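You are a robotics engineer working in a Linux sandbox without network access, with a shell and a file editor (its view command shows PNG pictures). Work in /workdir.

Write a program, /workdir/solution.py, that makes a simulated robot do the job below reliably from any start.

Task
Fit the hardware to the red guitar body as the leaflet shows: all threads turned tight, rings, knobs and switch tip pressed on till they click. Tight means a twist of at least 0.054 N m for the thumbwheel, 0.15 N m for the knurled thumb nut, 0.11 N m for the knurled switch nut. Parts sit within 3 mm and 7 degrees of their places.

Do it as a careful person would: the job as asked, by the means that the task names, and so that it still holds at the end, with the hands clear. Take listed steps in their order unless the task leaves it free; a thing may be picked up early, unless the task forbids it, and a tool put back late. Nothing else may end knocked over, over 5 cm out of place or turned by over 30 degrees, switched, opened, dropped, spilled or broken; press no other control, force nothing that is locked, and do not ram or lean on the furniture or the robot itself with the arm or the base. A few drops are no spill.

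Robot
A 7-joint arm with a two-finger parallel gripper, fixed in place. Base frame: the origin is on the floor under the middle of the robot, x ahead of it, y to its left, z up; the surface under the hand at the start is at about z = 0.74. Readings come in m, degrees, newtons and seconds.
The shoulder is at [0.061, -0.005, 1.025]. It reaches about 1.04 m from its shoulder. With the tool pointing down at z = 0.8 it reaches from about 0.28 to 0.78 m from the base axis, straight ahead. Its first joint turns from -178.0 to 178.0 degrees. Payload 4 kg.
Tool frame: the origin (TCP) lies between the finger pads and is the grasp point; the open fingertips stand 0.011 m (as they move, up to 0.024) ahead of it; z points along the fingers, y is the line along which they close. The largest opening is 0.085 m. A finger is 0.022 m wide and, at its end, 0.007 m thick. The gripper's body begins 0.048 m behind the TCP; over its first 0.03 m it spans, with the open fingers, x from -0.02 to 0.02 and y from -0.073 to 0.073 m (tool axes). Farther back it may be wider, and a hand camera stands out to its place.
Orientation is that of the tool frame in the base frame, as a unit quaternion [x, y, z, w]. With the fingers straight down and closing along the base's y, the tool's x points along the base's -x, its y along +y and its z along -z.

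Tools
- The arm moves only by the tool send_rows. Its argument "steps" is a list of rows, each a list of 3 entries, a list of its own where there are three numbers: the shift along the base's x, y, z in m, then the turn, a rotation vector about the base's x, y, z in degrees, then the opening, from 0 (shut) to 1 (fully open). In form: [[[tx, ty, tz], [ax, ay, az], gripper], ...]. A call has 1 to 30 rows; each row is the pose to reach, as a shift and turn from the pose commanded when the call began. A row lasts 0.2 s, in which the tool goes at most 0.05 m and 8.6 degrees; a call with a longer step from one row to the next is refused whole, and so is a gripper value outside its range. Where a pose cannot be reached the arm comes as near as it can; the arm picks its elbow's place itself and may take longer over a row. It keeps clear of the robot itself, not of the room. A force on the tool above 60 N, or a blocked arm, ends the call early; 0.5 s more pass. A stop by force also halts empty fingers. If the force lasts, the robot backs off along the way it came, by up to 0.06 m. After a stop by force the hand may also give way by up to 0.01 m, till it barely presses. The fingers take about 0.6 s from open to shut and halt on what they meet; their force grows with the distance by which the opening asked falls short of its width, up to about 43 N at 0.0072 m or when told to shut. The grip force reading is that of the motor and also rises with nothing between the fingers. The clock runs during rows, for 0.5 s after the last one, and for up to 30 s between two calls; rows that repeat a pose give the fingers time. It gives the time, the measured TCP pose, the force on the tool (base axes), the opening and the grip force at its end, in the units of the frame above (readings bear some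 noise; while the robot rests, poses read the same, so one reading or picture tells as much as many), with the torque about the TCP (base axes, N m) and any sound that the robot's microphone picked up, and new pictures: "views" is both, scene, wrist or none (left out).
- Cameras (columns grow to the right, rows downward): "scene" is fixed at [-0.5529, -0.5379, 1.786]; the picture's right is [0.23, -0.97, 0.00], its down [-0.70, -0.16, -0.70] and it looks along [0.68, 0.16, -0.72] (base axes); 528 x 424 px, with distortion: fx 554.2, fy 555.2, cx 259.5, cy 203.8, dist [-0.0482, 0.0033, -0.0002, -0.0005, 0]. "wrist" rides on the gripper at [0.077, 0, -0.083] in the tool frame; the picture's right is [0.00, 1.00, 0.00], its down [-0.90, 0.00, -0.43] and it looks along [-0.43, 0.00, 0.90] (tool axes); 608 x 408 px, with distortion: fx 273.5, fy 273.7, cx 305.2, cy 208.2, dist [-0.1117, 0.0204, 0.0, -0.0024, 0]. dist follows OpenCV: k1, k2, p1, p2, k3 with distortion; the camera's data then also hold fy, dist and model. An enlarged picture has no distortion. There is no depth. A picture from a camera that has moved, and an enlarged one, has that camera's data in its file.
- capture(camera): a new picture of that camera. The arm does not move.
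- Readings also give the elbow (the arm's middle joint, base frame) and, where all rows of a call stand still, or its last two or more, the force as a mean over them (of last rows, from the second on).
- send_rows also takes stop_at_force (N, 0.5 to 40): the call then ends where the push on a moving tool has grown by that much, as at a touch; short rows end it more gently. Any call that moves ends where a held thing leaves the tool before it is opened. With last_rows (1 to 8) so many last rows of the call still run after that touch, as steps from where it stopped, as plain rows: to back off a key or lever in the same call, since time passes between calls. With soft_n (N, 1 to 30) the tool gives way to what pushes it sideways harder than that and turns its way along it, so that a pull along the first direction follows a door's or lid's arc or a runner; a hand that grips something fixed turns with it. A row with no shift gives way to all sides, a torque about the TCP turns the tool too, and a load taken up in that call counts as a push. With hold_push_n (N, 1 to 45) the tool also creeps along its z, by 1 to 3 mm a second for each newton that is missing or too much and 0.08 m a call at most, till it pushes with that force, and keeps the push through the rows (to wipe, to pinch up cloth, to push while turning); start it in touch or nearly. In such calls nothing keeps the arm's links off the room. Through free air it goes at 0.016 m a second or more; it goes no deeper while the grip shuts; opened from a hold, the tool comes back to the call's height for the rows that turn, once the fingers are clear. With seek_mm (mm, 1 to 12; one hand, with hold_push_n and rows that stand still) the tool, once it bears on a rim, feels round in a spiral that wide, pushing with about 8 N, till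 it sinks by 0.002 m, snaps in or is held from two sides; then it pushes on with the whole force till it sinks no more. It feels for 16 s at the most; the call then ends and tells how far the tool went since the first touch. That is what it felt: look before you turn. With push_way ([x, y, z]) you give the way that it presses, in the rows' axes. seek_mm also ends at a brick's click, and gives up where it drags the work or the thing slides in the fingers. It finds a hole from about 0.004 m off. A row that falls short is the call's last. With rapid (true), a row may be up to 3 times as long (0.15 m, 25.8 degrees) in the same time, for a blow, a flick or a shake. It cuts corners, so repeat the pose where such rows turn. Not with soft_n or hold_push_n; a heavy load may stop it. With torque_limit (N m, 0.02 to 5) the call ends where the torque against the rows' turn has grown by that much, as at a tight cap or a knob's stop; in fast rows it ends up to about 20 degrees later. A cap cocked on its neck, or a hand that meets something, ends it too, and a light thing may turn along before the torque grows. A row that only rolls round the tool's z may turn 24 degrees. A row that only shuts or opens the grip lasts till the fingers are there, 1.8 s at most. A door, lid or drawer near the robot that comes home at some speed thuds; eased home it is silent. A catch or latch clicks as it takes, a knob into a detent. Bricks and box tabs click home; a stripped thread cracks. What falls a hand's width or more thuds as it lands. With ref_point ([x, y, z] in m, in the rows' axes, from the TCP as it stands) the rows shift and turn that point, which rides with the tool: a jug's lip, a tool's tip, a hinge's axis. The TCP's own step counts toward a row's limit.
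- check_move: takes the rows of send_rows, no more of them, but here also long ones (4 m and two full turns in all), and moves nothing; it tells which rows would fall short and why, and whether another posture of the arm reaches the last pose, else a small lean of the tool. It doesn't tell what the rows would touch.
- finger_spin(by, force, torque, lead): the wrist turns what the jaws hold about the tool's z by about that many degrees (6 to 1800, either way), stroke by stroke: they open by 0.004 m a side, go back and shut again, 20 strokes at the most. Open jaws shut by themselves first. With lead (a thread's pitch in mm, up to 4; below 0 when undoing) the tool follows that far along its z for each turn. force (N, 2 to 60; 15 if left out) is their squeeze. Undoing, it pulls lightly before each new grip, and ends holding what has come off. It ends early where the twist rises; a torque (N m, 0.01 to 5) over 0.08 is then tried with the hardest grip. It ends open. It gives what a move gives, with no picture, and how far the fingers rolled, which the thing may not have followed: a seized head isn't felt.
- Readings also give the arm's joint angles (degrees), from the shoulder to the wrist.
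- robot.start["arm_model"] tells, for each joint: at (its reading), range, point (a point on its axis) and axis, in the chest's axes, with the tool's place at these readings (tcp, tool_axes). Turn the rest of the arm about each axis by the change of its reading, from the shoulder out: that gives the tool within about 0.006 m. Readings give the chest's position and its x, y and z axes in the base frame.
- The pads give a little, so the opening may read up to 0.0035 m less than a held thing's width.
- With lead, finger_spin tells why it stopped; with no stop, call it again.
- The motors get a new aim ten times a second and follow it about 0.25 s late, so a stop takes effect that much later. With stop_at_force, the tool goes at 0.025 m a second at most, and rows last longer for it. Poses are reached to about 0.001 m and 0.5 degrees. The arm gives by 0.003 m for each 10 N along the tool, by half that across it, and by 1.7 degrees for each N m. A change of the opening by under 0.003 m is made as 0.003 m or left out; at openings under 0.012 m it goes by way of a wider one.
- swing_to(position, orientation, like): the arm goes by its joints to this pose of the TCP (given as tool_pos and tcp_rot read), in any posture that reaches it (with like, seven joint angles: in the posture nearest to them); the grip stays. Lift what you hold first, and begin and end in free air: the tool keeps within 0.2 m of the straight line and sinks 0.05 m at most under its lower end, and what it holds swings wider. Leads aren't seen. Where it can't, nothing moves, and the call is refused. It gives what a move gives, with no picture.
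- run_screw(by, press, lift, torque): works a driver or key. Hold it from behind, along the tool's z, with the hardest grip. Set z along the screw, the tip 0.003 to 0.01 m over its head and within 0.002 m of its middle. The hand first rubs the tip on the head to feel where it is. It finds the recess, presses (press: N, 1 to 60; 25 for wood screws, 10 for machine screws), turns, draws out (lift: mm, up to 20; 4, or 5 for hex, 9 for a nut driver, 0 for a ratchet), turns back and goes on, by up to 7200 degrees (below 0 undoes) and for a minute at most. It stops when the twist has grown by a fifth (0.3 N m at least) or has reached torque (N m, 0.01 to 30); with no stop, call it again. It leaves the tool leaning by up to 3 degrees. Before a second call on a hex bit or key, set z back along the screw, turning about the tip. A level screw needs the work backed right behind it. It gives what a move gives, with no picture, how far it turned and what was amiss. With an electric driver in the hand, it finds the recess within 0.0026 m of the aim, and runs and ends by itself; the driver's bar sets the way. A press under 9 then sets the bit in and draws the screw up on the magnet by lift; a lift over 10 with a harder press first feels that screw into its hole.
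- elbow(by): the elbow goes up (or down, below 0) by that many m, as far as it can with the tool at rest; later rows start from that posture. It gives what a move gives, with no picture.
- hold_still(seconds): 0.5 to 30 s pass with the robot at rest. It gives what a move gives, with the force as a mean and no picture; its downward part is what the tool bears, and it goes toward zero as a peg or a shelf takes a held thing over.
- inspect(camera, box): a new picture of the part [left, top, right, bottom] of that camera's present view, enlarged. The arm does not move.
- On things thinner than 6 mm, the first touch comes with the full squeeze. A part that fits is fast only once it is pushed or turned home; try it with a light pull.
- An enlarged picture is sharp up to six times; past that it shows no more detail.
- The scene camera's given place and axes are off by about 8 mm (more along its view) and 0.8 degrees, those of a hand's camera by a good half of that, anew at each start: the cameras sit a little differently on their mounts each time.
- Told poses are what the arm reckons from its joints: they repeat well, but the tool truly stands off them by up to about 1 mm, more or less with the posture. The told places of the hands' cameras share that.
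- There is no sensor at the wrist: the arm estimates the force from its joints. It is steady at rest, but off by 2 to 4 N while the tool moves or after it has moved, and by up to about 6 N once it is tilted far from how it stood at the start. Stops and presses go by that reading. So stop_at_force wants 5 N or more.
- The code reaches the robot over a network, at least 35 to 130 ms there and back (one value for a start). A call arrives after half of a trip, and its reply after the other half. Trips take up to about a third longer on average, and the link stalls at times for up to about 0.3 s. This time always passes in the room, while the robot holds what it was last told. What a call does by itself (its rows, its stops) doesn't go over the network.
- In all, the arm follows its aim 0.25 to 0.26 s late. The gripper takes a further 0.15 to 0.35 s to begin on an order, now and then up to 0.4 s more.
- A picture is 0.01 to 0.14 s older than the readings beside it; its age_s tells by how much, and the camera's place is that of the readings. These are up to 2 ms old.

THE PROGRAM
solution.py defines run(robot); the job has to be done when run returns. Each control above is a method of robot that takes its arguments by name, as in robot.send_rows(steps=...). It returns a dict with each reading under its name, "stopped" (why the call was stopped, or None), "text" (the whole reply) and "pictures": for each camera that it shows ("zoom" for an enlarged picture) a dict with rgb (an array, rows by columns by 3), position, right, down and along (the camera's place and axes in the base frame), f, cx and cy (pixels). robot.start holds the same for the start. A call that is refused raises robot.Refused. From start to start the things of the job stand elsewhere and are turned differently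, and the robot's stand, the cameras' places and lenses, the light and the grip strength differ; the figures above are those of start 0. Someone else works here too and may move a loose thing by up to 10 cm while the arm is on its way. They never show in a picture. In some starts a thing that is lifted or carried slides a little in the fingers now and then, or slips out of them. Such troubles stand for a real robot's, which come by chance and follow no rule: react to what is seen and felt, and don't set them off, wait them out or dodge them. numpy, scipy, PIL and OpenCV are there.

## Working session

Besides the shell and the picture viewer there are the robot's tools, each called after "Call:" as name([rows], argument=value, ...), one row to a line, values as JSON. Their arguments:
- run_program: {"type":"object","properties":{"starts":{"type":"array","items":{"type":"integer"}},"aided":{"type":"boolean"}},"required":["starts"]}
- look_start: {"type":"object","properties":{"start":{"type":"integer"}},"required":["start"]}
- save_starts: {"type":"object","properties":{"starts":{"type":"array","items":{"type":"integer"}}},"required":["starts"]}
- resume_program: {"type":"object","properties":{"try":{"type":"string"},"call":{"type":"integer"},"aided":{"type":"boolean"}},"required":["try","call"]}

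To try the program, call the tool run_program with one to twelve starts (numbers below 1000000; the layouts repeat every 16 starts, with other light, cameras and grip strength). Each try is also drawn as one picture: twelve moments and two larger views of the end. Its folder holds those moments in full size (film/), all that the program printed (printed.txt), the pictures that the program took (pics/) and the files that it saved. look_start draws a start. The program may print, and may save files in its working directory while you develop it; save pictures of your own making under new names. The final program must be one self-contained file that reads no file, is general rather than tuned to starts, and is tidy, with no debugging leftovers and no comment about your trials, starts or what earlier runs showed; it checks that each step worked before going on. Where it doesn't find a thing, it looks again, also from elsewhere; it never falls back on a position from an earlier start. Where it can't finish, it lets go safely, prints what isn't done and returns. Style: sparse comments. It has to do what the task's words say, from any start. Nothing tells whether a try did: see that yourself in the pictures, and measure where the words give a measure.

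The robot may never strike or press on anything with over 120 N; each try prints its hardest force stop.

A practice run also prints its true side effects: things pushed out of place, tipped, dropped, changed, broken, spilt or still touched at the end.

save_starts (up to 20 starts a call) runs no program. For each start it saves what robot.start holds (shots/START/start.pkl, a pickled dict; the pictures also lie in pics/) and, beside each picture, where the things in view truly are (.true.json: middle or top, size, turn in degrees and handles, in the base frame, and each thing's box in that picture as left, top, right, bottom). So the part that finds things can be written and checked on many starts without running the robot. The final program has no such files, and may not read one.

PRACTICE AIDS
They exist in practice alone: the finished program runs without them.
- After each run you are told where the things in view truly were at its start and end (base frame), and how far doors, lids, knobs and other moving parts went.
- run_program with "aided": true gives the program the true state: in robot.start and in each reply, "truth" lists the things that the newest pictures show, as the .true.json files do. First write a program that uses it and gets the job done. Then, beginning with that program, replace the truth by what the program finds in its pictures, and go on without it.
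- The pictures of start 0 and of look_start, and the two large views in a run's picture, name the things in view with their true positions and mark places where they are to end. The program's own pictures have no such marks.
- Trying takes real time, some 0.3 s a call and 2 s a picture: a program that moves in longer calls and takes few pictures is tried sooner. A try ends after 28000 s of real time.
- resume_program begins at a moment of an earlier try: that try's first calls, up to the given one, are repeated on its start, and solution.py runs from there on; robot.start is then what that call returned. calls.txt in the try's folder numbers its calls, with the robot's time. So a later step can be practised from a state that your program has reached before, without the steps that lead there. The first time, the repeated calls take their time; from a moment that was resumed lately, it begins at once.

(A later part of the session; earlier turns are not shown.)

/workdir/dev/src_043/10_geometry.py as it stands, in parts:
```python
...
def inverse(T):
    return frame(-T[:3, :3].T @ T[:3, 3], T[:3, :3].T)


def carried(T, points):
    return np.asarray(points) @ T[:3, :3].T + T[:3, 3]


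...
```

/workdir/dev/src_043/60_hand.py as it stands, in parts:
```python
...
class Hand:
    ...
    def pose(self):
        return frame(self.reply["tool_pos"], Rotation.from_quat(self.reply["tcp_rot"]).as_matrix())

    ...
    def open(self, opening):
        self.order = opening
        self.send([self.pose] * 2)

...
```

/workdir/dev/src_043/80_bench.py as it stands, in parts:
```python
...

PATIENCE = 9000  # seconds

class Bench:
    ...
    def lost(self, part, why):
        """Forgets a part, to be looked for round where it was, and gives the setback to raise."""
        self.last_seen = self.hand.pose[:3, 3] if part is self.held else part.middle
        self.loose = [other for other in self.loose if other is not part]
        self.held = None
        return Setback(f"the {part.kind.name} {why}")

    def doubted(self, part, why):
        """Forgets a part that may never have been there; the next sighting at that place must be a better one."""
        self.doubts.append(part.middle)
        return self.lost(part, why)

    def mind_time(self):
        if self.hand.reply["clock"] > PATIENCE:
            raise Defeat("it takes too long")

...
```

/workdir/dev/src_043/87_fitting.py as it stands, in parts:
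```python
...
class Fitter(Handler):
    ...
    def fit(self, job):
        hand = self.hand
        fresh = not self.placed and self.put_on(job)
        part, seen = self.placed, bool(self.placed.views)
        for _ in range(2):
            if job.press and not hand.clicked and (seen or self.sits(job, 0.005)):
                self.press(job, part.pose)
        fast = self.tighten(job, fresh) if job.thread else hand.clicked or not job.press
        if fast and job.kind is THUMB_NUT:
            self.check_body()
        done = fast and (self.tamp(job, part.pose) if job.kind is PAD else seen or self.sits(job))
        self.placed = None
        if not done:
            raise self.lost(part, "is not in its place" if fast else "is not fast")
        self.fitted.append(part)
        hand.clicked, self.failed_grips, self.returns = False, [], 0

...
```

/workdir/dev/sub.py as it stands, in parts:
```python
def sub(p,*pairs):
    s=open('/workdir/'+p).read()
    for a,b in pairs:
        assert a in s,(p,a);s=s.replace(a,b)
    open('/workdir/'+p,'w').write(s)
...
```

```bash
cd /workdir && cat src/35_kinds.py src/60_hand.py; cat dev/devtools.py dev/truth.py
```

```text
def disc(diameter, height, hole):
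    return Shape([Solid(circle(diameter), 0, height, step=0.8)], [(circle(hole), height)], 0.8, [(circle(hole), 0)])


def holes(diameter, places, z):
    return [(circle(diameter, *at), z) for at in places]


GUARD_OUTLINE = np.array([
    (-59, 10), (-56.4, 2.9), (-50.7, -4.7), (-43.6, -10), (-34.3, -13.6), (-22.1, -16.4), (0, -20.4), (20.7, -23.6),
    (37.9, -25.3), (49.3, -25.3), (55.7, -22.9), (59.6, -17.9), (59.4, -10.7), (56.4, -1.4), (50.7, 7.9),
    (43.9, 16.1), (33.6, 20.1), (17.9, 23.1), (0, 24.4), (-22, 24.4), (-42.1, 23.1), (-53.6, 20.7), (-59.6, 16.7)])
GUARD_HOLES = [(-43.8, 12.4), (4.2, -10.6), (44.2, 4.4)]
POLES = [(x, y) for x in (-9, 9) for y in (-25, -15, -5, 5, 15, 25)]
SADDLES = [rounded(5.1, 8.3, 0.5, 0, y) for y in np.arange(-2.5, 3) * 10.5]


def rest(a, b, pegs):
    """A dark plate with stepped pegs."""
    solids = [Solid(rounded(a, b, 0.1), 0, 1.3, foot=False)]
    for x, y, shoulder, pin in pegs:
        solids += [Solid(circle(shoulder, x, y), 1.3, 8, foot=False), Solid(circle(pin, x, y), 8, 13, foot=False)]
    return Shape(solids)


def blue(rgb):
    return rgb[2] > 1.45 * rgb[0]


def red(rgb):
    return (rgb[0] > 1.3 * rgb[1]) & (rgb[1] - rgb[2] < 0.2 * (rgb[0] - rgb[2]))


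def orange(rgb):
    return rgb[0] > 1.2 * rgb[1] and rgb[0] > 1.9 * rgb[2]


def golden(rgb):
    return rgb[0] > 1.5 * rgb[2]


def neutral(rgb):
    return not blue(rgb) and not golden(rgb)


def dark(rgb):
    return neutral(rgb) and rgb.mean() < 135


def pale(rgb):
    return neutral(rgb) and rgb.mean() > 120


class Kind:
    """A sort of thing. Period is the turn after which it looks the same, 0 where it is round."""

    def __init__(self, name, count, shape, period, tint=None, perch=0, reversible=False, lies=0):
        self.name, self.count, self.shape, self.period, self.tint = name, count, shape, period, tint
        self.perch, self.reversible = perch * MM, reversible
        self.corners = np.vstack([solid.corners for solid in shape.solids])
        self.inside = np.vstack([self.corners * (s, s, 1) for s in (1, 0.7, 0.4, 0.1)])
        self.height = self.corners[:, 2].max()
        self.width, self.length = sorted(np.ptp(self.corners[:, :2], axis=0))
        self.middle = frame(UP * self.height / 2)
        self.postures = [np.eye(4), self.resting((-1, 0, 0)), self.resting(-UP)]
        self.preferred = self.postures[lies:] + self.postures[:lies]
        self.lying = self.preferred[0]
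        self.radius = np.linalg.norm(carried(self.lying, self.corners)[:, :2], axis=1).max()

    def resting(self, up):
        """Its pose on the ground over the origin with the given direction of its own upward."""
        pose = frame(rot=rotation(arc(up, UP))) @ inverse(self.middle)
        return lifted(pose, -carried(pose, self.corners)[:, 2].min())

    def tipped(self, lying):
        """A pose from which it falls into a posture, over an edge along its length."""
        return self.resting((about(1, 32) @ lying)[2, :3])

    def fall(self, lying):
        """From how high it may be let fall into a posture."""
        return 0.008 if self.reversible and lying is self.lying else 0.005

    def turned_over(self, pose):
        return pose @ self.middle @ about(1, 180) @ inverse(self.middle)

    def plain(self, pose, top=UP):
        """The one of a pose's look-alikes that faces toward top if it can, and has its -x side above its +x side."""
        if self.reversible and pose[:3, 2] @ top < 0:
            pose = self.turned_over(pose)
        turn = heading(-pose[2])
        return pose @ about(2, turn - wrapped(turn, self.period) if self.period else turn)


WHEEL = Kind("thumbwheel", 2, disc(17.8, 5, 4.6), 0, perch=4, reversible=True)
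THUMB_NUT = Kind("thumb nut", 2, disc(20.8, 10, 8.6), 0, reversible=True)
SWITCH_NUT = Kind("switch nut", 1, disc(18.8, 6.5, 12.6), 0, reversible=True)
WASHER = Kind("switch washer", 1, disc(36, 2, 12.8), 0, pale, perch=6, reversible=True)
KNOB = Kind("knob", 4, Shape([Solid(circle(24.85), 0, 12.9, 0.99, 0.8)], step=0.5, under=[(circle(6.6), 0)]), 0)
TIP = Kind("switch tip", 1, Shape([Solid(circle(9.3), 0, 14.4, step=0.6), Solid(circle(9.3), 14.4, 17.5, 0.57, 0.6, False)],
                                  step=0.6, under=[(circle(4.2), 0)]), 0, orange, lies=1)
PAD = Kind("pad", 2, Shape([Solid(rounded(37.2, 69.1, 3.5), 0.8, 7.8)]), 180, blue, reversible=True)
PICKUP = Kind("pickup", 2, Shape([Solid(rounded(37.7, 69.6, 4), 0.7, 21.5)], holes(4.6, POLES, 22.2), 2.0), 180, neutral)
RING = Kind("ring", 2, Shape([Solid(rounded(47.6, 87.7, 3.2), 0.3, 7)], [(rounded(39.2, 71.2, 3), 7)], 1.5,
                             [(rounded(39.2, 71.2, 3), 0.3)]), 180, pale, reversible=True)
# A ring is turned over by being stood askew on one end, from where it falls.
RING.preferred[1:2] = [RING.resting(unit(np.array([0, end, 0.36]))) for end in (-1, 1)]
TAILPIECE = Kind("tailpiece", 1, Shape(
    [Solid(rounded(18.4, 103, 9.1), 0, 7.6), Solid(rounded(15.5, 57, 2), 7.6, 14.5, foot=False, top=False)],
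    holes(9.1, [(0, -41), (0, 41)], 7.6), 0.7, holes(9.1, [(0, -41), (0, 41)], 0)), 180)
BRIDGE = Kind("bridge", 1, Shape(
    [Solid(rounded(11.9, 87.2, 5.9), 0, 10)] + [Solid(saddle, 10, 12.8, foot=False) for saddle in SADDLES],
    holes(5, [(0, -37), (0, 37)], 10), 0.6, holes(5, [(0, -37), (0, 37)], 0)), 180)
GUARD = Kind("pickguard", 1, Shape([Solid(GUARD_OUTLINE, 0.6, 2.5)], holes(5, GUARD_HOLES, 2.5), 0.5), 360, pale, 8)
KINDS = [GUARD, RING, PICKUP, PAD, TAILPIECE, BRIDGE, WASHER, THUMB_NUT, SWITCH_NUT, WHEEL, KNOB, TIP]
RESTS = [Kind("strip", 2, rest(23.8, 73.5, [(0, 24.7, 14, 7), (0, -25.3, 10.6, 3)]), 360, dark),
         Kind("plate", 1, rest(78.5, 73.5, [(-27.3, -15, 19, 11), (27, -24.8, 16, 11), (20.4, 24.7, 8.6, 3)]),
              360, dark)]

# ---------------------------------------------------------------- the arm

FULL_OPENING = 0.085
ARM_GIVE = 0.0003


class Hand:
    """Moves the tool and takes pictures with its camera."""

    def __init__(self, robot):
        self.robot, self.reply = robot, robot.start
        self.order = robot.start["grip_width"]
        self.mount = NOMINAL_MOUNT
        self.lens = robot.start["pictures"]["wrist"]
        self.offsets = []
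        self.clicked = False
        model = robot.start["arm_model"]
        shoulder, elbow, wrist = (np.array(model["point"][i]) for i in (1, 3, 5))
        self.shoulder = np.r_[model["point"][0][:2], shoulder[2]] + robot.start["chest position"]
        self.links = [np.linalg.norm(v) for v in (elbow - shoulder, wrist - elbow, model["tcp"] - wrist)]

    @property
    def pose(self):
        return frame(self.reply["tool_pos"], Rotation.from_quat(self.reply["tcp_rot"]).as_matrix())

    @property
    def width(self):
        return self.reply["grip_width"]

    @property
    def flipped(self):
        """Whether the wrist has come to bend the other way, which leaves its last joint little room."""
        return self.reply["joint angles"][5] < 0

    def bearing(self, p):
        return heading(p - self.shoulder)

    def wrist(self, T):
        return T[:3, 3] - self.links[2] * T[:3, 2] - self.shoulder

    def joints(self, T):
        """Joint angles for a pose with the elbow up, or None where it is out of comfortable reach."""
        upper, fore, _ = self.links
        w = self.wrist(T)
        d = np.linalg.norm(w)
        if not 0.27 < d < upper + fore - 0.008 or np.hypot(w[0], w[1]) < 0.17:
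            return None
        bend = np.degrees(np.arccos((d * d - upper ** 2 - fore ** 2) / (2 * upper * fore)))
        raised = np.degrees(np.arccos(w[2] / d) - np.arccos((d * d + upper ** 2 - fore ** 2) / (2 * d * upper)))
        R = ((about(2, heading(w)) @ about(1, raised + bend)).T @ T @ about(2, 180))[:3, :3]
        roll, pitch, spin = heading(R[:, 2]), np.degrees(np.arccos(R[2, 2])), heading(R[2] * (-1, 1, 1))
        if abs(roll) > 130 or not 12 < pitch < 111 or abs(spin) > 155:
            return None
        return [heading(w), raised, 0.0, bend, -roll, pitch, -spin]

    def within_reach(self, T):
        """The pose, drawn toward the shoulder if need be."""
        w = self.wrist(T)
        room = np.sqrt(max((sum(self.links[:2]) - 0.007) ** 2 - w[2] ** 2, 0.01))
        excess = max(0.0, np.hypot(w[0], w[1]) - room)
        return frame(-excess * unit(w * (1, 1, 0))) @ T

    def call(self, control, **arguments):
        """Calls the robot, and listens for a part that snaps home or pops loose."""
        try:
            reply = getattr(self.robot, control)(**arguments)
        except self.robot.Refused as refusal:
            raise Setback(f"the robot refused a call: {refusal}") from None
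        for sound in re.findall("snap|pop", str(reply.get("heard"))):
            self.clicked = sound == "snap"
        return reply

    def ask(self, control, **arguments):
        self.reply = self.call(control, **arguments)
        return self.reply["stopped"]

    def rows(self, poses, openings=None):
        now = self.pose
        grips = np.clip(np.divide(openings or [self.order] * len(poses), FULL_OPENING), 0, 1)
        return [[(T[:3, 3] - now[:3, 3]).tolist(), np.degrees(rotvec(T @ inverse(now))).tolist(), float(grip)]
                for T, grip in zip(poses, grips)]

    def send(self, poses, openings=None, **options):
        return self.ask("send_rows", steps=self.rows(poses, openings), **options)

    def keeps_clear(self, *goals):
        """Whether the arm keeps off the robot's own stand on its way through the poses."""
        poses = self.path([self.pose, *goals])
        try:
            verdict = self.call("check_move", steps=self.rows(poses[::-1][::1 + len(poses) // 8][::-1]))
        except Setback:
            return True
        return "robot's body" not in verdict["text"]

    def line(self, goal, step=0.03, rest=1, **options):
        """Goes straight to a nearby pose."""
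        now = self.pose
        shift, turn = goal[:3, 3] - now[:3, 3], rotvec(goal @ inverse(now))
        n = int(min(30 - rest, 1 + max(np.linalg.norm(shift) / step, np.degrees(np.linalg.norm(turn)) / 8)))
        poses = [frame(now[:3, 3] + shift * s, rotation(turn * s) @ now[:3, :3]) for s in np.arange(1, n + 1) / n]
        return self.send(poses + poses[-1:] * rest, **options)

    def settle(self, goal):
        """Goes to a nearby pose and makes up for what the arm falls short of it."""
        self.line(goal, 0.01, rest=3)
        if not alike(self.pose, goal, 0.0002, 0.23):
            self.line(goal, rest=3)

    def unload(self):
        """Takes back what the arm has given under a push."""
        push = self.reply["wrist_force"][2]
        if push > 3.5:
            self.send([lifted(self.pose, (push - 1.5) * ARM_GIVE)] * 2)

    def lower(self, goal, force=7):
        """Creeps down to a pose till something is touched; tells how far above it the tool is."""
        self.line(goal, 0.001, stop_at_force=force)
        self.unload()
        return self.pose[2, 3] - goal[2, 3]

    def seek(self):
        """Feels round under a light push for the way down."""
        self.send([self.pose] * 10, hold_push_n=9, push_way=[0, 0, -1], seek_mm=3)
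        self.unload()

    def press(self, travel):
        """Pushes ever harder, and straight down, till there is a click or the tool has sunk by travel."""
        idle, floor = np.array(self.reply["wrist_force"]), self.pose[2, 3] - travel
        for step in [0.005] + [0.0025] * 12:
            force = np.array(self.reply["wrist_force"])
            if self.clicked or force[2] > 48 or self.pose[2, 3] < floor:
                break
            self.send([frame(np.r_[(force - idle)[:2] * ARM_GIVE / 3, -step]) @ self.pose] * 2)
        self.unload()
        self.unload()

    def roll(self, poses, opening, **options):
        """Sets the fingers at the first pose, then goes through the others."""
        openings, self.order = [self.order] + [opening] * (len(poses) + 1), opening
        return self.send(poses[:1] + poses + poses[-1:], openings, **options)

    def unwound(self, T):
        """Position, lean and yaw of a pose, the yaw counted the way the wrist can turn."""
        lean = arc(-UP, T[:3, 2])
        bearing = self.bearing(T[:3, 3])
        yaw = bearing + wrapped(heading(rotation(-lean) @ T[:3, 0]) - bearing)
        return np.r_[T[:3, 3], np.degrees(lean[:2]), yaw]

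    def path(self, waypoints):
        """Poses a row apart from the first waypoint to the last."""
        states = [self.unwound(T) for T in waypoints]
        poses = [waypoints[0]]
        for a, b in zip(states, states[1:]):
            turn = np.linalg.norm(b[3:5] - a[3:5]) + abs(b[5] - a[5])
            n = int(1 + max(np.linalg.norm(b[:3] - a[:3]) / 0.025, turn / 7.5))
            for s in np.linspace(a, b, n + 1)[1:]:
                lean = rotation(np.radians([s[3], s[4], 0]))
                poses.append(self.within_reach(frame(s[:3], lean @ pointing(s[:3], s[5])[:3, :3])))
        return poses[:-1] + waypoints[-1:]

    def follow(self, waypoints):
        """Goes through free air by way of the given poses."""
        poses = [self.pose]
        for T in waypoints:
            poses += self.path([poses[-1], T])[1:]
        if abs(self.reply["joint angles"][2]) > 45:
            self.ask("elbow", by=0.3)
        for i in range(1, len(poses), 22):
            rows = self.path([self.pose, poses[i]])[1:] + poses[i + 1:i + 22]
            if self.send(rows) or not alike(self.pose, rows[-1], 0.015, 6):
                raise Setback(f"the arm was held up on its way ({self.reply['stopped'] or 'out of reach'})")

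    def swing(self, T):
        """Goes to a pose by the joints, ending with the elbow up."""
        self.ask("swing_to", position=T[:3, 3].tolist(), like=[float(a) for a in self.joints(T)],
                 orientation=Rotation.from_matrix(T[:3, :3]).as_quat().tolist())

    def unflip(self):
        """Swings the wrist back to its usual posture, high above the table."""
        self.line(self.within_reach(lifted(self.pose, TABLE_Z + 0.36 - self.pose[2, 3])))
        bearing = self.bearing(self.pose[:3, 3])
        place = carried(level(np.r_[self.shoulder[:2], TABLE_Z + 0.36], bearing), [0.43, 0, 0])
        self.line(frame(place, self.pose[:3, :3]))
        self.swing(pointing(place, bearing, 35))

    def open(self, opening):
        self.order = opening
        self.send([self.pose] * 2)

    def wrap(self, picture):
        camera = told_pose(picture)
        tool = camera @ inverse(NOMINAL_MOUNT)
        self.offsets.append(tool[:3, 3] - self.reply["tool_pos"])
        tool[:3, 3] = self.reply["tool_pos"] + (self.offsets[-1] - np.mean(self.offsets, 0)) / 2
        return View(picture, tool @ self.mount, tool, self.width)

    def zoom(self, centre, half):
        """The enlarged picture round a pixel of the hand camera."""
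        size = np.array(self.lens["rgb"].shape[1::-1])
        half = np.clip(half, size / 12, size / 2)
        centre = np.clip(centre, half, size - half)
        corners = np.r_[centre - half, centre + half].round()
        return self.call("inspect", camera="wrist", box=[int(c) for c in corners])["pictures"]["zoom"]

    def look(self, points):
        """A view that takes in the given points."""
        uv = View(self.lens, self.pose @ self.mount).project(np.asarray(points))
        return self.wrap(self.zoom((uv.min(0) + uv.max(0)) / 2, np.ptp(uv, axis=0) / 2))

    def aimed(self, target, distance, yaw, lean):
        """A pose whose camera faces the target, leaning or turned otherwise where the reach asks for it."""
        outward = wrapped(self.bearing(target) - yaw)
        changes = sorted(product(np.linspace(0, 1, 5), range(-30, 56, 5)), key=lambda c: abs(c[1]) + 30 * c[0])
        for share, more in changes:
            T = pointing((0, 0, 0), yaw + share * outward, np.clip(lean + more, -25, 55))
            camera = T @ self.mount
            T[:3, 3] = target - distance * camera[:3, 2] - camera[:3, 3]
            if self.joints(T):
                return T
        raise Setback("the camera cannot be brought there")

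import pickle, time as _time, traceback as _tb, sys as _sys
LOG=[];VERBOSE=[1];CALLS=[0];FITS=[]
np.set_printoptions(precision=1,suppress=True,linewidth=200)
def keep(tag, view, **k):
    LOG.append(dict(tag=tag,call=CALLS[0],pic=dict(jpg=cv2.imencode('.jpg',np.ascontiguousarray(view.rgb),[cv2.IMWRITE_JPEG_QUALITY,92])[1].tobytes(),f=view.f,cx=view.centre[0],cy=view.centre[1],dist=view.k),camera=view.camera,tool=view.tool,opening=view.opening,**k))
def dump(**k):
    pickle.dump(dict(log=LOG,**k),open('log.pkl','wb'))
KNOWN={'clock','tool_pos','tcp_rot','wrist_force','torque','grip_width','grip_force','joint angles','elbow','chest position','chest axes','stopped','text','pictures','truth','arm_model','stops so far'}
class Traced:
    def __init__(s,r):
        s.r=r;s.start=r.start;s.Refused=r.Refused;s.bench=None
        if 'STATE' in globals():
            s.start=dict(r.start);s.start['arm_model']=STATE['arm_model'];CALLS[0]=STATE['call']
            s.start['pictures']=dict(wrist=dict(STATE['lens'],rgb=np.zeros((408,608,3),np.uint8)))
            if 'tool_pos' not in s.start: s.start.update(STATE['reply'])
    def __getattr__(s,n):
        f=getattr(s.r,n)
        def g(**k):
            r=f(**k);CALLS[0]+=1
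            x={a:v for a,v in r.items() if a not in KNOWN and not a.startswith(('joints allow','stopped in','mean f')) and n!='elbow'}
            if r.get('heard') and n in('inspect','check_move') or r.get('heard') not in(None,'snap','pop'): print('   SOUND',n,r.get('heard'),r['text'][:300])
            if n=='check_move':
                if 'every row' not in r['text']: print('   check',r['text'][:110])
            elif n not in('inspect','elbow') and (VERBOSE[0]>1 or VERBOSE[0] and (r.get('stopped') or x or n not in('send_rows','swing_to') or len(k)>1 and n=='send_rows' and 'torque_limit' not in k and k.get('stop_at_force')!=15)):
                b=s.bench.body if s.bench and s.bench.body is not None else np.eye(4)
                print(f"   #{CALLS[0]} {n[:4]} {' '.join(f'{a[:6]}={v}' for a,v in k.items() if a not in('steps','push_way','position','like','orientation'))} p{carried(inverse(b),r['tool_pos'])*1e3} F{np.array(r['wrist_force'])} w{r['grip_width']*1e3:.1f} j={r['joint angles'][5]:.0f},{r['joint angles'][6]:.0f}",(r['stopped'] or '').replace('stopped in ','').replace('the force on the tool changed by as much as was asked','touch').split(';')[0][:70],x or '')
            return r
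        return g
def rel(b,P):
    Q=inverse(b)@P;return f"{Q[:3,3]*1e3} rot{np.degrees(rotvec(Q))}"
def state(f):
    return dict(call=CALLS[0],arm_model=f.robot.start['arm_model'],lens={k:v for k,v in f.hand.lens.items() if k!='rgb'},reply={k:v for k,v in f.hand.reply.items() if k not in('pictures','truth')},body=f.body,table=f.table,mount=f.hand.mount,leaflet=f.leaflet,order=f.hand.order,offsets=f.hand.offsets,
      parts={g:[(p.kind.name,p.pose,getattr(p,'colour',None),getattr(p,'score',1)) for p in L if p] for g,L in(('loose',f.loose),('fitted',f.fitted),('held',[f.held]))})
def restore(f,S):
    K={k.name:k for k in KINDS+RESTS}
    f.body,f.hand.mount,f.leaflet,f.hand.order,f.hand.offsets=S['body'],S['mount'],S['leaflet'],S['order'],S['offsets']
    f.table=S.get('table',lifted(f.body,-BODY_HEIGHT))
    def mk(n,P,c,s):
        p=Part(K[n],P,[]);p.colour,p.score=c,s;return p
    f.loose,f.fitted,held=([mk(*a) for a in S['parts'][g]] for g in('loose','fitted','held'));f.held=held[0] if held else None
def mark(f,name):
    pickle.dump(state(f),open(f'state_{CALLS[0]}.pkl','wb'));print(f'== {name} at call {CALLS[0]} t={f.hand.reply["clock"]:.0f}')
_look=Hand.look
def _l(s,p):
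    v=_look(s,p);keep('look',v,by=_sys._getframe(3).f_code.co_name);return v
Hand.look=_l
_support=support
def support(views,shape,pose):
    r=_support(views,shape,pose);FITS.append((r,pose));del FITS[:-4];return r
def _wrap(name,show,before=lambda s,a:None):
    g=getattr(Fitter,name)
    def h(s,*a,**k):
        b=before(s,a)
        try: r=g(s,*a,**k)
        except Setback:
            print(f' [{CALLS[0]}] {name} FAILED sup',[round(float(x),2) for x,_ in FITS[-2:]]);raise
        print(f' [{CALLS[0]}] {name}',show(s,a,r,b));return r
    setattr(Fitter,name,h)
_wrap('watch',lambda s,a,r,b:f"{rel(s.table,a[0].pose)} sup {FITS[-1][0]:.2f}")
_wrap('approach',lambda s,a,r,b:f"{a[0].kind.name} final={r.final} risk={r.risk:.1f} cost={r.cost:.1f} tilt={tilt_of(r.tool):.0f} width={r.width*1e3:.0f} open={r.opening*1e3:.0f} held={r.held[:3,3]*1e3}")
_wrap('grasp',lambda s,a,r,b:f"w={s.hand.width*1e3:.1f} g={s.hand.reply['grip_force']:.0f}")
_wrap('set_aside',lambda s,a,r,b:rel(s.body,s.loose[-1].pose))
_wrap('check_body',lambda s,a,r,b:f'{rel(b,s.body)} seen {[(round(float(x),2),rel(b,P)) for x,P in FITS[-3:] if x==max(y for y,_ in FITS[-3:])][:1]}',lambda s,a:s.body)
PATIENCE=4200
_unflip=Hand.unflip
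def _u(s):
    print(' UNFLIP',s.reply['joint angles']);_unflip(s);print(' ->',s.reply['joint angles'])
Hand.unflip=_u
for _n in('scan','hunt'): _wrap(_n,lambda s,a,r,b:f"{np.array(a[1:4])*[1e3,1e3,1]} found {[(p.kind.name,rel(s.table,p.pose),round(float(p.score),2)) for p in s.loose[b:]]}",lambda s,a:len(s.loose))
_wrap('sight_body',lambda s,a,r,b:f"{((inverse(b)@r)[:2,3]*1e3)} sup {FITS[-2][0]:.2f} {FITS[-1][0]:.2f}",lambda s,a:s.body)
_wrap('check_hold',lambda s,a,r,b:f"shift {(s.held.pose-b)[:3,3]*1e3} rot {np.degrees(rotvec(s.held.pose@inverse(b)))} sup {[round(float(x),2) for x,_ in FITS[-3:]]} w={s.hand.width*1e3:.1f}",lambda s,a:s.held.pose.copy())
_wrap('insert',lambda s,a,r,b:'foot '+rel(r,s.hand.pose@s.held.pose))
_press=Hand.press
def _p(s,travel):
    v=VERBOSE[0];VERBOSE[0]=2;print(f' [{CALLS[0]}] press travel {travel*1e3:.1f}');_press(s,travel);VERBOSE[0]=v
Hand.press=_p
_wrap('hindrance',lambda s,a,r,b:r and r.kind.name)
_wrap('take_stock',lambda s,a,r,b:[k.name for k in s.missing])
_wrap('tamp',lambda s,a,r,b:r)
_wrap('tighten',lambda s,a,r,b:f'{r} calls {CALLS[0]-b}',lambda s,a:CALLS[0])
_wrap('sits',lambda s,a,r,b:f"{r} {rel(s.placed.pose,FITS[-1][1])} sup {FITS[-1][0]:.2f}")
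_conf=Hunt.confirmed
def _c(s,poses,sv):
    p=_conf(s,poses,sv);print(f'   suspect n={len(poses)} top={s.merit([s.view],poses[0]):.2f} score={p.score:.2f} at {carried(s.relief.back,p.middle)*1e3} z.up={p.pose[2,2]:.2f}');return p
Hunt.confirmed=_c
_wrap('push_body',lambda s,a,r,b:f'{r} predicted {rel(b,s.body)}',lambda s,a:s.body)
TRUTH=[[]]
_zoom=Hand.zoom
def _z(s,centre,half):
    size=np.array(s.lens["rgb"].shape[1::-1]);half=np.clip(half,size/12,size/2);centre=np.clip(centre,half,size-half)
    r=s.call("inspect",camera="wrist",box=[int(c) for c in np.r_[centre-half,centre+half].round()])
    t=r.get('truth') or [];TRUTH[0]=t.get('things',t) if isinstance(t,dict) else t
    return r["pictures"]["zoom"]
Hand.zoom=_z
_keep=keep
def keep(tag,view,**k): _keep(tag,view,truth=[(t['name'],t['centre'],t['yaw'],t['tilt']) for t in TRUTH[0] if 'centre' in t and 'tilt' in t],**k)
def truth_near(f,kind,p):
    c=[t for t in TRUTH[0] if t['name'].endswith(kind.name) and 'centre' in t]
    if not c: return 'no truth'
    t=min(c,key=lambda t:np.linalg.norm(t['centre']-p))
    return f"true {carried(inverse(f.table),t['centre'])*1e3} tilt {t.get('tilt')} off {np.linalg.norm(t['centre']-p)*1e3:.0f}"
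_hunt=Fitter.hunt
def _h(s,kind,x,y,yaw,half=.065):
    LOG.append(dict(tag='hunt',call=CALLS[0],kind=kind.name,at=(x,y,yaw,half),state={k:v for k,v in state(s).items() if k in('body','table','leaflet','parts')}));n=len(s.loose)
    _hunt(s,kind,x,y,yaw,half)
    if len(s.loose)>n: p=s.loose[-1];print(f'  FOUND score {p.score:.2f} tilt {np.degrees(np.arccos(np.clip(p.pose[2,2],-1,1))):.0f}',truth_near(s,kind,p.middle))
Fitter.hunt=_h
```

```bash
cd /workdir && cat > /tmp/p.py <<'E'
exec(open('dev/sub.py').read())
sub('src/80_bench.py',
('''        self.doubts.append(part.middle)
        return self.lost(part, why)
''','''        earlier, setback = self.last_seen, self.lost(part, why)
        self.doubts.append(part.middle)
        if earlier is not None and not part.trusted:
            self.last_seen = earlier
        return setback
''') if 0 else ('PATIENCE = 9000','PATIENCE = 9000'))
E
grep -n "last_seen\|doubts" src/*.py; grep -n "Setback\|FOUND\|suspect\|DROP" runs/043_start119/printed.txt | tail -60 | cut -c1-170
```

```text
src/80_bench.py:16:        self.last_seen, self.doubts = None, []
src/80_bench.py:42:        self.last_seen = self.hand.pose[:3, 3] if part is self.held else part.middle
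src/80_bench.py:49:        self.doubts.append(part.middle)
src/80_bench.py:173:            part.score -= 0.06 * min(3, sum(np.linalg.norm(part.middle - place) < 0.015 for place in self.doubts))
src/80_bench.py:188:        if self.last_seen is not None:
src/80_bench.py:189:            near = carried(inverse(self.table), self.last_seen)[:2]
src/80_bench.py:201:        trouble, self.doubts = Setback if self.doubts else Defeat, []
src/80_bench.py:206:        place, self.last_seen = self.last_seen, None
src/85_handling.py:153:        self.fumbles, self.doubts = 0, []
src/85_handling.py:257:                    self.last_seen = carried(tool, part.middle)
609:   suspect n=10 top=0.99 score=0.72 at [287.1 129.9   8.5] z.up=-0.07
610:   suspect n=4 top=0.89 score=0.47 at [256.  134.4   9.1] z.up=0.05
611:   suspect n=2 top=0.64 score=0.61 at [301.6 125.6  11.5] z.up=-0.00
613:   suspect n=16 top=0.97 score=0.62 at [287.6 130.2   8.6] z.up=-0.04
616:   suspect n=15 top=1.00 score=0.68 at [270.3 129.9   9.1] z.up=0.06
617:   suspect n=4 top=0.71 score=0.49 at [255.3 124.7  16.6] z.up=0.08
618:   suspect n=1 top=0.62 score=0.45 at [306.8 125.2   4.6] z.up=-0.00
620:   suspect n=16 top=1.00 score=0.85 at [287.4 129.6   8.5] z.up=-0.02
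621:   suspect n=3 top=0.83 score=0.57 at [306.3 134.2  12. ] z.up=-0.04
623:  FOUND score 0.67 tilt 91 true [236.3 266.4   7. ] tilt 0 off 146
628:Setback: the knob is not where it was.
633:   suspect n=16 top=1.03 score=0.61 at [269.9 130.3   8.5] z.up=0.01
634:   suspect n=4 top=0.71 score=0.64 at [306.2 125.5  10.3] z.up=0.02
637:   suspect n=10 top=0.95 score=0.67 at [287.  129.9   7.9] z.up=-0.06
638:   suspect n=6 top=0.78 score=0.47 at [256.1 134.8   9.3] z.up=0.07
639:   suspect n=1 top=0.55 score=0.59 at [301.5 125.5   9.9] z.up=0.01
641:   suspect n=20 top=0.97 score=0.74 at [287.5 130.6   9. ] z.up=-0.01
644:   suspect n=16 top=0.99 score=0.68 at [287.6 129.8   8.4] z.up=-0.07
645:   suspect n=4 top=0.84 score=0.55 at [251.3 126.1   9.5] z.up=0.11
647:   suspect n=18 top=1.00 score=0.88 at [287.5 129.9   8.7] z.up=-0.00
648:   suspect n=2 top=0.85 score=0.43 at [302.4 134.2  12.9] z.up=0.09
650:  FOUND score 0.70 tilt 90 true [236.3 266.4   7. ] tilt 0 off 146
654:Setback: the knob is not where it was.
659:   suspect n=15 top=1.00 score=0.83 at [287.4 129.9   8.7] z.up=-0.07
660:   suspect n=4 top=0.69 score=0.61 at [256.6 125.5   8.9] z.up=-0.15
663:   suspect n=10 top=0.97 score=0.69 at [285.3 129.8   9.1] z.up=-0.07
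664:   suspect n=2 top=0.78 score=0.58 at [301.2 125.6  12. ] z.up=0.01
665:   suspect n=3 top=0.77 score=0.47 at [256.1 134.5   9. ] z.up=0.05
667:   suspect n=17 top=0.97 score=0.67 at [287.5 129.9   8.7] z.up=0.07
670:   suspect n=12 top=1.00 score=0.50 at [306.5 125.1   5.5] z.up=0.02
671:   suspect n=7 top=0.71 score=0.50 at [251.9 124.5  14.2] z.up=0.11
673:   suspect n=17 top=0.99 score=0.91 at [285.6 130.2  10.7] z.up=-0.04
674:   suspect n=3 top=0.62 score=0.55 at [301.3 125.7   9.9] z.up=0.03
676:  FOUND score 0.73 tilt 92 true [236.3 266.4   7. ] tilt 0 off 145
680:Setback: the knob is not where it was.
685:   suspect n=15 top=0.99 score=0.75 at [287.6 130.1   8.6] z.up=-0.02
686:   suspect n=5 top=0.85 score=0.51 at [256.2 125.2   6. ] z.up=-0.13
689:   suspect n=12 top=0.99 score=0.88 at [270.1 130.    8.1] z.up=-0.05
690:   suspect n=4 top=0.74 score=0.57 at [301.3 125.5  10.8] z.up=0.02
691:   suspect n=4 top=0.60 score=0.34 at [178.5  98.3  55.1] z.up=-0.98
693:  FOUND score 0.70 tilt 93 true [236.3 266.4   7. ] tilt 0 off 140
697:Setback: the knob is not where it was.
703:   suspect n=15 top=1.04 score=0.89 at [287.4 130.5   8.9] z.up=0.00
704:   suspect n=5 top=0.87 score=0.57 at [251.3 125.8   9.1] z.up=0.04
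706:  FOUND score 0.71 tilt 90 true [236.3 266.4   7. ] tilt 0 off 145
710:Setback: the knob is not where it was.
715:   suspect n=17 top=1.04 score=0.90 at [287.3 130.1   9.9] z.up=-0.03
717:  FOUND score 0.72 tilt 91 true [236.3 266.4   7. ] tilt 0 off 146
721:Setback: the knob is not where it was.
726:   suspect n=14 top=1.00 score=0.75 at [287.5 130.1   8.6] z.up=0.02
727:   suspect n=5 top=0.78 score=0.57 at [256.4 125.5   7.8] z.up=-0.14
730:   suspect n=13 top=1.01 score=0.54 at [269.9 129.8   8.4] z.up=0.06
731:   suspect n=3 top=0.81 score=0.47 at [301.5 125.5  11.5] z.up=0.03
732:   suspect n=4 top=0.54 score=0.34 at [177.9  98.6  54.3] z.up=-0.99
734:   suspect n=18 top=0.97 score=0.70 at [287.6 130.5   8.2] z.up=-0.00
737:   suspect n=13 top=1.00 score=0.55 at [287.6 129.3   9.3] z.up=0.11
738:   suspect n=7 top=0.67 score=0.65 at [270.2 130.7   8.9] z.up=0.00
740:   suspect n=17 top=1.00 score=0.80 at [287.4 129.5   7.9] z.up=-0.03
742:  FOUND score 0.62 tilt 92 true [236.3 266.4   7. ] tilt 0 off 146
747:Setback: the knob is not where it was.
```

```bash
cd /workdir && cat dev/t_dark.py; cat dev/off.py; sed -n 1,177p src/40_fit.py
```

```text
exec(open('/workdir/dev/t_push.py').read().split('if len(sys.argv)')[0])
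ims=[]
for d,c0,calls,p in [('043_start119',853,(903,906,909),(.1669,.0231,.0102)),('043_start122',1279,(1311,1320,1323),(-.2155,-.0603,.0099))]:
    f=fitter(d,last(d,c0));L={e['call']:e for e in loadrun(f'/workdir/runs/{d}')['log'] if 'pic' in e}
    P=f.table@level(np.array(p)-UP*KNOB.height/2);V=[L[c]['view'] for c in calls]
    for v in V[1:]: v.screens=[(BODY_BULK,f.body)]
    h=Hunt(V[0],KNOB,f.relief(),f.fitted)
    print(d,'merit',h.merit(V,P,.3),'explained',h.explained(h.edges(KNOB.shape,P)).mean(),'full',h.full)
    for v in V:
        m=Match(v,KNOB.shape,P,1.05*MM);hit=edge_hits([v],KNOB.shape,P,1.5);print('  ',len(hit),hit.mean().round(2),'w',m.weight.mean().round(2),'scale',m.scale)
        uv=v.project(carried(P,m.points));c=uv.mean(0).astype(int);r=int(.02*m.scale)
        im=cv2.resize(np.ascontiguousarray((255*(v.rgb/255.)**.6).astype(np.uint8)[max(0,c[1]-r):c[1]+r,max(0,c[0]-r):c[0]+r]),(500,500),interpolation=cv2.INTER_CUBIC)
        for u,x in zip(uv,hit): cv2.circle(im,tuple(int(a) for a in (u+.5-(c-r))*250/r),2,(int(255*(1-x)),int(255*x),0),-1)
        ims.append(im)
sheet(ims,3,'/workdir/v/a.png',1)
import glob,pickle,time,sys,os
exec(''.join(open(f).read() for f in sorted(glob.glob('/workdir/src/*.py'))))
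np.set_printoptions(precision=2,suppress=True,linewidth=170)
class Lazy(dict):
    def __missing__(e,k):
        if k!='view': raise KeyError(k)
        p=dict(e['pic'])
        if 'jpg' in p: p['rgb']=cv2.imdecode(np.frombuffer(p['jpg'],np.uint8),1)
        return View(p,e['camera'],e['tool'],e['opening'])
def loadrun(d):
    D=pickle.load(open(d+'/log.pkl','rb'));D['log']=[Lazy(e) for e in D['log']]
    return D
def survey_dir(s): return sorted(d for n in('008','009','010') for d in glob.glob(f'/workdir/runs/{n}_start{s}'))[-1]
def sheet(ims,cols,out,sc=1):
    H=max(i.shape[0] for i in ims);W=max(i.shape[1] for i in ims);rows=(len(ims)+cols-1)//cols
    o=np.zeros((H*rows,W*cols,3),np.uint8)
    for k,i in enumerate(ims): o[k//cols*H:k//cols*H+i.shape[0],k%cols*W:k%cols*W+i.shape[1]]=np.clip(i,0,255)
    if sc!=1: o=cv2.resize(o,None,fx=sc,fy=sc,interpolation=cv2.INTER_AREA)
    cv2.imwrite(out,o[:,:,::-1])
def overlay(view,items,colour=(0,255,0)):
    im=np.ascontiguousarray(view.rgb).copy()
    for shape,pose in items:
        p,_=shape.edges(carried(inverse(pose),view.camera[:3,3]));uv=view.project(carried(pose,p))
        for u in uv[view.shows(uv)]: cv2.circle(im,tuple(int(a) for a in np.round(u*16)),10,colour,-1,cv2.LINE_AA,4)
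    return im
class FakeRobot:
    Refused=KeyError
    def __init__(s,S):
        s.start=dict(S['reply']);s.start['arm_model']=S['arm_model'];s.start['pictures']=dict(wrist=dict(S['lens'],rgb=np.zeros((408,608,3),np.uint8)))
    def check_move(s,**k): return dict(text='')
def parts_of(S):
    K={k.name:k for k in KINDS+RESTS}
    def mk(n,P,c,s):
        p=Part(K[n],P,[]);p.colour,p.score=c,s;return p
    return [[mk(*a) for a in S['parts'][g]] for g in('loose','fitted','held')]
def fitter(d,c):
    S=pickle.load(open(f'/workdir/runs/{d}/state_{c}.pkl','rb'));f=Fitter(FakeRobot(S))
    f.body,f.table,f.hand.mount,f.leaflet,f.hand.order=S['body'],S['table'],S['mount'],S['leaflet'],S['order']
    f.loose,f.fitted,held=parts_of(S);f.held=held[0] if held else None
    return f
def put(f,T,w=None):
    f.hand.reply['tool_pos']=T[:3,3].tolist();f.hand.reply['tcp_rot']=Rotation.from_matrix(T[:3,:3]).as_quat().tolist()
    if w is not None: f.hand.reply['grip_width']=w
def rel(b,P):
    Q=inverse(b)@P;return f"{(Q[:3,3]*1e3).round(1)} z{Q[:3,2]} y{Q[:3,1]}"

# ---------------------------------------------------------------- fitting shapes to pictures

def edge_field(rgb, seen, soft):
    """Saturated edge strength with twice the edge's direction as its phase."""
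    gx, gy = (cv2.Sobel(rgb, cv2.CV_32F, *d) / 8 for d in ((1, 0), (0, 1)))
    z = (gx * gx - gy * gy).sum(-1) + 2j * (gx * gy).sum(-1)
    return z / (np.abs(z) + soft ** 2) * cv2.erode(seen.astype(np.uint8), np.ones((3, 3)))


def edge_template(points, tangents, step, radius):
    template = np.zeros((2 * radius + 1,) * 2, np.complex64)
    uv = points[:, :2] / step + radius
    phase = -np.exp(2j * np.arctan2(tangents[:, 1], tangents[:, 0])) / len(uv)
    i, w = np.floor(uv).astype(int), uv % 1
    for a in (0, 1):
        for b in (0, 1):
            np.add.at(template, (i[:, 1] + b, i[:, 0] + a), phase * abs(1 - a - w[:, 0]) * abs(1 - b - w[:, 1]))
    return template


class Match:
    """The visible edges of a posed shape, paired with edges in a view."""

    def __init__(self, view, shape, pose, reach):
        self.view = view
        eye = carried(inverse(pose), view.camera[:3, 3])
        points, tangents = shape.edges(eye)
        uv = view.project(carried(pose, points))
        seen = view.shows(uv) & ~view.screened(carried(pose, points))
        self.points, uv = points[seen], uv[seen]
        self.scale = view.f / np.linalg.norm(eye - points.mean(0))
        self.reach = max(2.0, reach * self.scale)
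        if len(uv):
            way = unit(view.project(carried(pose, self.points + 1e-4 * tangents[seen])) - uv)
            self.normal = way[:, ::-1] * (1, -1)
            self.pair(uv)

    def pair(self, uv):
        d = np.arange(-self.reach - 1.5, self.reach + 1.6, 0.5)
        line = uv[:, None] + d[:, None] * self.normal[:, None]
        side = 1.5 * self.normal[:, None, ::-1] * (-1, 1)
        colours = sum(self.view.sample(line + k * side) for k in (-1, 0, 1)) / 3
        g = np.linalg.norm(colours[:, 2:] - colours[:, :-2], axis=2)
        mid, d = g[:, 1:-1], d[2:-2]
        peaks = ((mid >= g[:, 2:]) & (mid >= g[:, :-2])) * mid
        i, n = (np.sqrt(peaks) * np.exp(-(d / self.reach) ** 2)).argmax(1), np.arange(len(uv))
        a, b, c = g[n, i], g[n, i + 1], g[n, i + 2]
        self.offset = d[i] + 0.5 * np.clip(0.5 * (a - c) / np.minimum(a - 2 * b + c, -1e-6), -1, 1)
        self.target = uv + self.offset[:, None] * self.normal
        self.ridges = peaks ** 2 / (peaks ** 2 + 25)
        self.weight = self.ridges[n, i]

    def misses(self, pose, camera=None):
        return ((self.view.project(carried(pose, self.points), camera) - self.target) * self.normal).sum(1)

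    def merits(self, shifts, blur):
        """Summed edge strength for rows of shifts (px) along the normals."""
        sigma = max(1.2, 2 * blur * self.scale)
        ridges = ndimage.gaussian_filter1d(self.ridges, sigma, mode="constant") * sigma * 2.5
        columns = np.clip(np.round(2 * (shifts + self.reach - 0.5)).astype(int), 0, ridges.shape[1] - 1)
        return np.minimum(ridges, 1)[np.arange(len(ridges)), columns].sum(1)


def matches_of(views, shape, pose, reach):
    return [m for m in (Match(view, shape, pose, reach * MM) for view in views) if len(m.points)]


def slopes(function, x):
    return np.array([function(x + e) - function(x - e) for e in np.eye(len(x)) * 1e-6]).T / 2e-6


def settle(misses, weight, scale, x, centre, spread, rounds=3):
    """Robust least squares with a Gaussian prior on x."""
    for _ in range(rounds):
        r, J = misses(x), slopes(misses, x)
        w = weight / (scale ** 2 + r ** 2)
        x = x - np.linalg.solve(J.T @ (J * w[:, None]) + np.diag(spread ** -2.0),
                                J.T @ (w * r) + (x - centre) / spread ** 2)
    return x


def scatter(matches, posed, spread):
    """The best of many trial poses, drawn ever closer together."""
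    random, best = np.random.default_rng(0), np.zeros(6)
    rates = [slopes(lambda v: m.misses(posed(v)), best) for m in matches]
    count = sum(len(m.points) for m in matches)
    for width, blur in ((1.0, 0.35), (0.45, 0.22), (0.2, 0.12)):
        trials = np.vstack([best, best + random.normal(size=(1200, 6)) * spread * width])
        merit = sum(m.merits(trials @ J.T, blur * MM) for m, J in zip(matches, rates)) / count
        best = trials[(merit - 0.004 * ((trials / spread) ** 2).sum(1)).argmax()]
    return best


def edge_hits(views, shape, pose, slack=1.0):
    """How well the pictures bear out each point on the shape's visible edges."""
    return np.concatenate([np.zeros(0)] + [m.weight * (np.abs(m.offset) < slack * max(1.0, 0.35 * MM * m.scale))
                                           for m in matches_of(views, shape, pose, 0.7 * slack)])


def support(views, shape, pose):
    hits = edge_hits(views, shape, pose)
    return hits.mean() if len(hits) > 15 else 0.0


def refine(views, shape, pose, spread, axes=np.eye(4), search=True):
    """Fits a pose; spread is its doubt in mm and degrees along axes given in the shape's frame."""
    spread = np.maximum(np.r_[np.multiply(spread[:3], MM), np.radians(spread[3:])], 1e-6)
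    x, before, after = np.zeros(6), pose @ axes, inverse(axes)

    def posed(v):
        return before @ nudge(v) @ after
    matches = matches_of(views, shape, pose, 3 * spread[:3].max() / MM + 2) if search else []
    if matches:
        x = scatter(matches, posed, spread)
    for reach in (0.9, 0.6, 0.4):
        matches = matches_of(views, shape, posed(x), reach)
        if matches:
            x = settle(lambda v: np.concatenate([m.misses(posed(v)) for m in matches]),
                       np.concatenate([m.weight for m in matches]),
                       np.concatenate([np.full(len(m.points), max(0.6, m.reach / 4)) for m in matches]),
                       x, np.zeros(6), spread, rounds=2)
    return posed(x)


def rough_body(view):
    """The body's pose from its red silhouette."""
    step = 0.006
    xs, ys = np.arange(-0.7, 1.1, step), np.arange(-1.0, 1.0, step)
    rgb, seen = view.rectified(grid(xs, ys, TABLE_Z + 0.8 * BODY_HEIGHT))
    red = np.clip((rgb[..., 0] / (rgb[..., 1:].max(-1) + 8) - 1.15) / 0.35, 0, 1)
    yaws = np.arange(-180, 180, 3)
    templates = []
    for yaw in yaws:
        corners = BODY_OUTLINE @ about(2, yaw)[:2, :2].T * MM / step + 45
        inside = cv2.fillPoly(np.zeros((91, 91), np.uint8), [np.int32(np.round(corners))], 1)
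        templates.append((2.0 * inside - cv2.dilate(inside, np.ones((7, 7)))) / inside.sum())
    scores = correlate((2 * red - 1) * seen, templates)
    score, yaw, at = max((s.max(), yaw, s.argmax()) for yaw, s in zip(yaws, scores))
    row, col = divmod(at, len(xs))
    return score, level([xs[col], ys[row], TABLE_Z + BODY_HEIGHT], yaw)


def locate_body(view, guess, reach=0.03, turn=8, heights=range(-20, 21, 4)):
    """The body's pose from the rims of its two pickup cavities."""
    step = 0.001
    span = np.arange(-0.08 - reach, 0.08 + reach, step)
    points, tangents = CAVITY_RIMS.edges(UP)
    yaws = np.arange(-turn, turn + 0.1, 1.0)
    templates = [edge_template(carried(about(2, a), points), carried(about(2, a), tangents), step, 80) for a in yaws]
    found = []
    for z in np.multiply(heights, MM):
        field = edge_field(*view.rectified(carried(guess, grid(span, span, z))), soft=6)
        _, yaw, at = max((s.max(), yaw, s.argmax()) for yaw, s in zip(yaws, correlate(field, templates)))
        row, col = divmod(at, len(span))
        pose = refine([view], CAVITY_RIMS, guess @ level([span[col], span[row], z], yaw), (1, 1, 3, 0.5, 0.5, 0.7))
        found.append((support([view], CAVITY_RIMS, pose), pose))
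    return max(found, key=lambda f: f[0])


def calibrate(views, poses):
    """The hand camera's mount and the body's pose that suit all the views."""
    def mount(v):
        return NOMINAL_MOUNT @ nudge(v[:6])

    def body(v):
        return start @ nudge(v[6:])
    start = level(np.r_[np.mean([T[:2, 3] for T in poses], 0), TABLE_Z + BODY_HEIGHT], heading(poses[0][:3, 0]))
    matches = [Match(view, CAVITY_RIMS, pose, 0.6 * MM) for view, pose in zip(views, poses)]
    spread = np.r_[[0.005] * 3, [0.01] * 3, 0.05, 0.05, 2e-5, 2e-5, 2e-5, 0.1]
    x = np.zeros(12)
    for scale in (30, 5, 1):
        x = settle(lambda v: np.concatenate([m.misses(body(v), m.view.tool @ mount(v)) for m in matches]),
                   np.concatenate([m.weight for m in matches]), scale, x, np.zeros(12), spread)
    error = max(np.median(np.abs(m.misses(body(x), m.view.tool @ mount(x)))) / m.scale for m in matches)
    return mount(x), body(x), error
```

```bash
cd /workdir && cat > /tmp/p.py <<'E'
exec(open('dev/sub.py').read())
sub('src/80_bench.py',
('''        """Forgets a part that may never have been there; the next sighting at that place must be a better one."""
        self.doubts.append(part.middle)
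        return self.lost(part, why)
''','''        """Forgets a part that may never have been there; the next sighting at that place must be a better one."""
        earlier, setback = self.last_seen, self.lost(part, why)
        self.doubts.append(part.middle)
        if earlier is not None:
            self.last_seen = earlier
        return setback
'''),
('''            part.score -= 0.06 * min(3, sum(np.linalg.norm(part.middle - place) < 0.015 for place in self.doubts))
            found.append(part)
            if part.score > 0.75:
                break
        best = max(found, key=lambda part: part.score, default=None)
        if best and best.score > (0.58 if yaw else 0.66):
            self.loose.append(best)
''','''            part.score -= 0.07 * sum(np.linalg.norm(part.middle - place) < 0.02 for place in self.doubts)
            lies_flat = abs(part.pose[2, 2]) > 0.985
            if part.score > (0.52 if lies_flat else 0.58 if yaw else 0.66):
                found.append(part)
            if part.score > 0.75:
                break
        if found:
            self.loose.append(max(found, key=lambda part: part.score))
'''),
('''        place, self.last_seen = self.last_seen, None
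        for kind, look in product(self.missing if place is not None else (), (self.scan, self.hunt)):
            if kind in self.missing:
                look(kind, *carried(inverse(self.table), place)[:2], 0)
''','''        for kind, look in product(self.missing, (self.scan, self.hunt)):
            if kind in self.missing and self.last_seen is not None:
                look(kind, *carried(inverse(self.table), self.last_seen)[:2], 0)
'''))
sub('src/85_handling.py',('self.fumbles, self.doubts = 0, []','self.fumbles, self.doubts, self.last_seen = 0, [], None'))
sub('src/87_fitting.py',('hand.clicked, self.failed_grips, self.returns = False, [], 0','hand.clicked, self.failed_grips, self.returns, self.last_seen = False, [], 0, None'))
E
python3 /tmp/p.py
grep -h "watch FAILED" runs/04[13]_start*/printed.txt runs/039_start*/printed.txt| sed 's/.*sup//' | sort | uniq -c | sort -k2 | awk '{printf "%s %s%s; ", $1,$2,$3}'; echo; grep -h " watch " runs/04[13]_start*/printed.txt | grep -v FAILED | sed 's/.*sup //' | sort -n | awk '{a[int($1*20)]++} END{for(i=0;i<=20;i++) if(a[i]) print i/20, a[i]}'; cat dev/susstat.py; grep -n "TABLE_LINES\|TABLE_PATCHES\|FREE_PATCHES" -A2 src/30_shapes.py src/50_room.py src/70_grips.py | head -40
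```

```text
1 [0.04,0.04]; 1 [0.04,0.09]; 1 [0.06,0.1]; 1 [0.07,0.07]; 1 [0.08,0.07]; 1 [0.11,0.11]; 1 [0.14,0.14]; 1 [0.16,0.19]; 1 [0.21,0.18]; 1 [0.26,0.24]; 1 [0.28,0.17]; 1 [0.3,0.3]; 1 [0.33,0.27]; 1 [0.34,0.31]; 1 [0.39,0.31]; 1 [0.41,0.33]; 1 [0.42,0.42]; 1 [0.44,0.42]; 1 [0.45,0.1]; 1 [0.45,0.43]; 1 [0.46,0.39]; 1 [0.46,0.43]; 1 [0.47,0.29]; 1 [0.47,0.37]; 2 [0.47,0.42]; 1 [0.48,0.32]; 1 [0.48,0.43]; 1 [0.49,0.23]; 1 [0.5,0.25]; 1 [0.52,0.36]; 1 [0.53,0.48]; 1 [0.56,0.25]; 1 [0.57,0.32]; 1 [0.59,0.26]; 1 [0.61,0.32]; 1 [0.61,0.34]; 1 [0.61,0.48]; 1 [0.62,0.13]; 1 [0.63,0.34]; 2 [0.66,0.35]; 1 [0.67,0.32]; 1 [0.71,0.37]; 
0.5 3
0.55 4
0.6 9
0.65 15
0.7 25
0.75 72
0.8 185
0.85 327
0.9 263
0.95 295
1 15
import re,glob,numpy as np,collections
rows=[]
for fn in sorted(glob.glob('/workdir/runs/0[34][0-9]_start*/printed.txt')):
    if int(fn.split('/')[3][:3])<36: continue
    sus=[];found=[];drop=None
    for l in open(fn):
        m=re.search(r'suspect n=\d+ top=([\d.]+) score=([-\d.]+) at \[(.*?)\] z.up=([-\d.]+)',l)
        if m: sus.append([float(m[2]),np.array(m[3].split(),float),float(m[4]),None,False]);continue
        m=re.search(r"hunt \[.*?\] found (.*)",l)
        if m:
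            new=[s for s in sus if s[3] is None]
            for s in new: s[3]=1
            k=re.search(r"\('([a-z ]+)'",m[1])
            if k and new: found.append((k[1],max(new,key=lambda s:s[0])[1]))
        if re.search(r'\] grasp w=|push_body True|more room|dragged|^== done',l) and found:
            kind,p=found[-1]
            for s in sus: rows.append((fn.split('/')[3],kind,s[0],s[1],s[2],np.linalg.norm(s[1]-p)<8))
            sus=[];found=[]
print(len(rows))
for flat in (True,False):
    for lo,hi in((.4,.45),(.45,.5),(.5,.54),(.54,.58),(.58,.62),(.62,.66),(.66,.75),(.75,2)):
        R=[r for r in rows if lo<=r[2]<hi and (abs(r[4])>.985)==flat]
        print('flat' if flat else 'other',lo,'true',sum(r[5] for r in R),'false',sum(not r[5] for r in R))
for r in rows:
    if abs(r[4])>.985 and .46<r[2]<.66: print(r[0],r[1],r[2],r[3],r[4],r[5])
src/30_shapes.py:103:FREE_PATCHES = [(-183, 5), (15, 76), (-105, 103)]
src/30_shapes.py:104:TABLE_PATCHES = [*product(range(-415, -270, 28), range(-145, 210, 32)), *product(range(240, 381, 28), range(-145, 60, 32))]
src/30_shapes.py-105-RIMS = {at: (rounded(39.3, 71.3, 3, *at), 0) for at in CAVITIES}
src/30_shapes.py-106-CAVITY_RIMS = Shape([], RIMS.values(), step=2.5)
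--
src/30_shapes.py:129:TABLE_LINES = Shape([], [MAT, TABLE, (rounded(421, 240, 1, -20, 295), 0)], 2)
```

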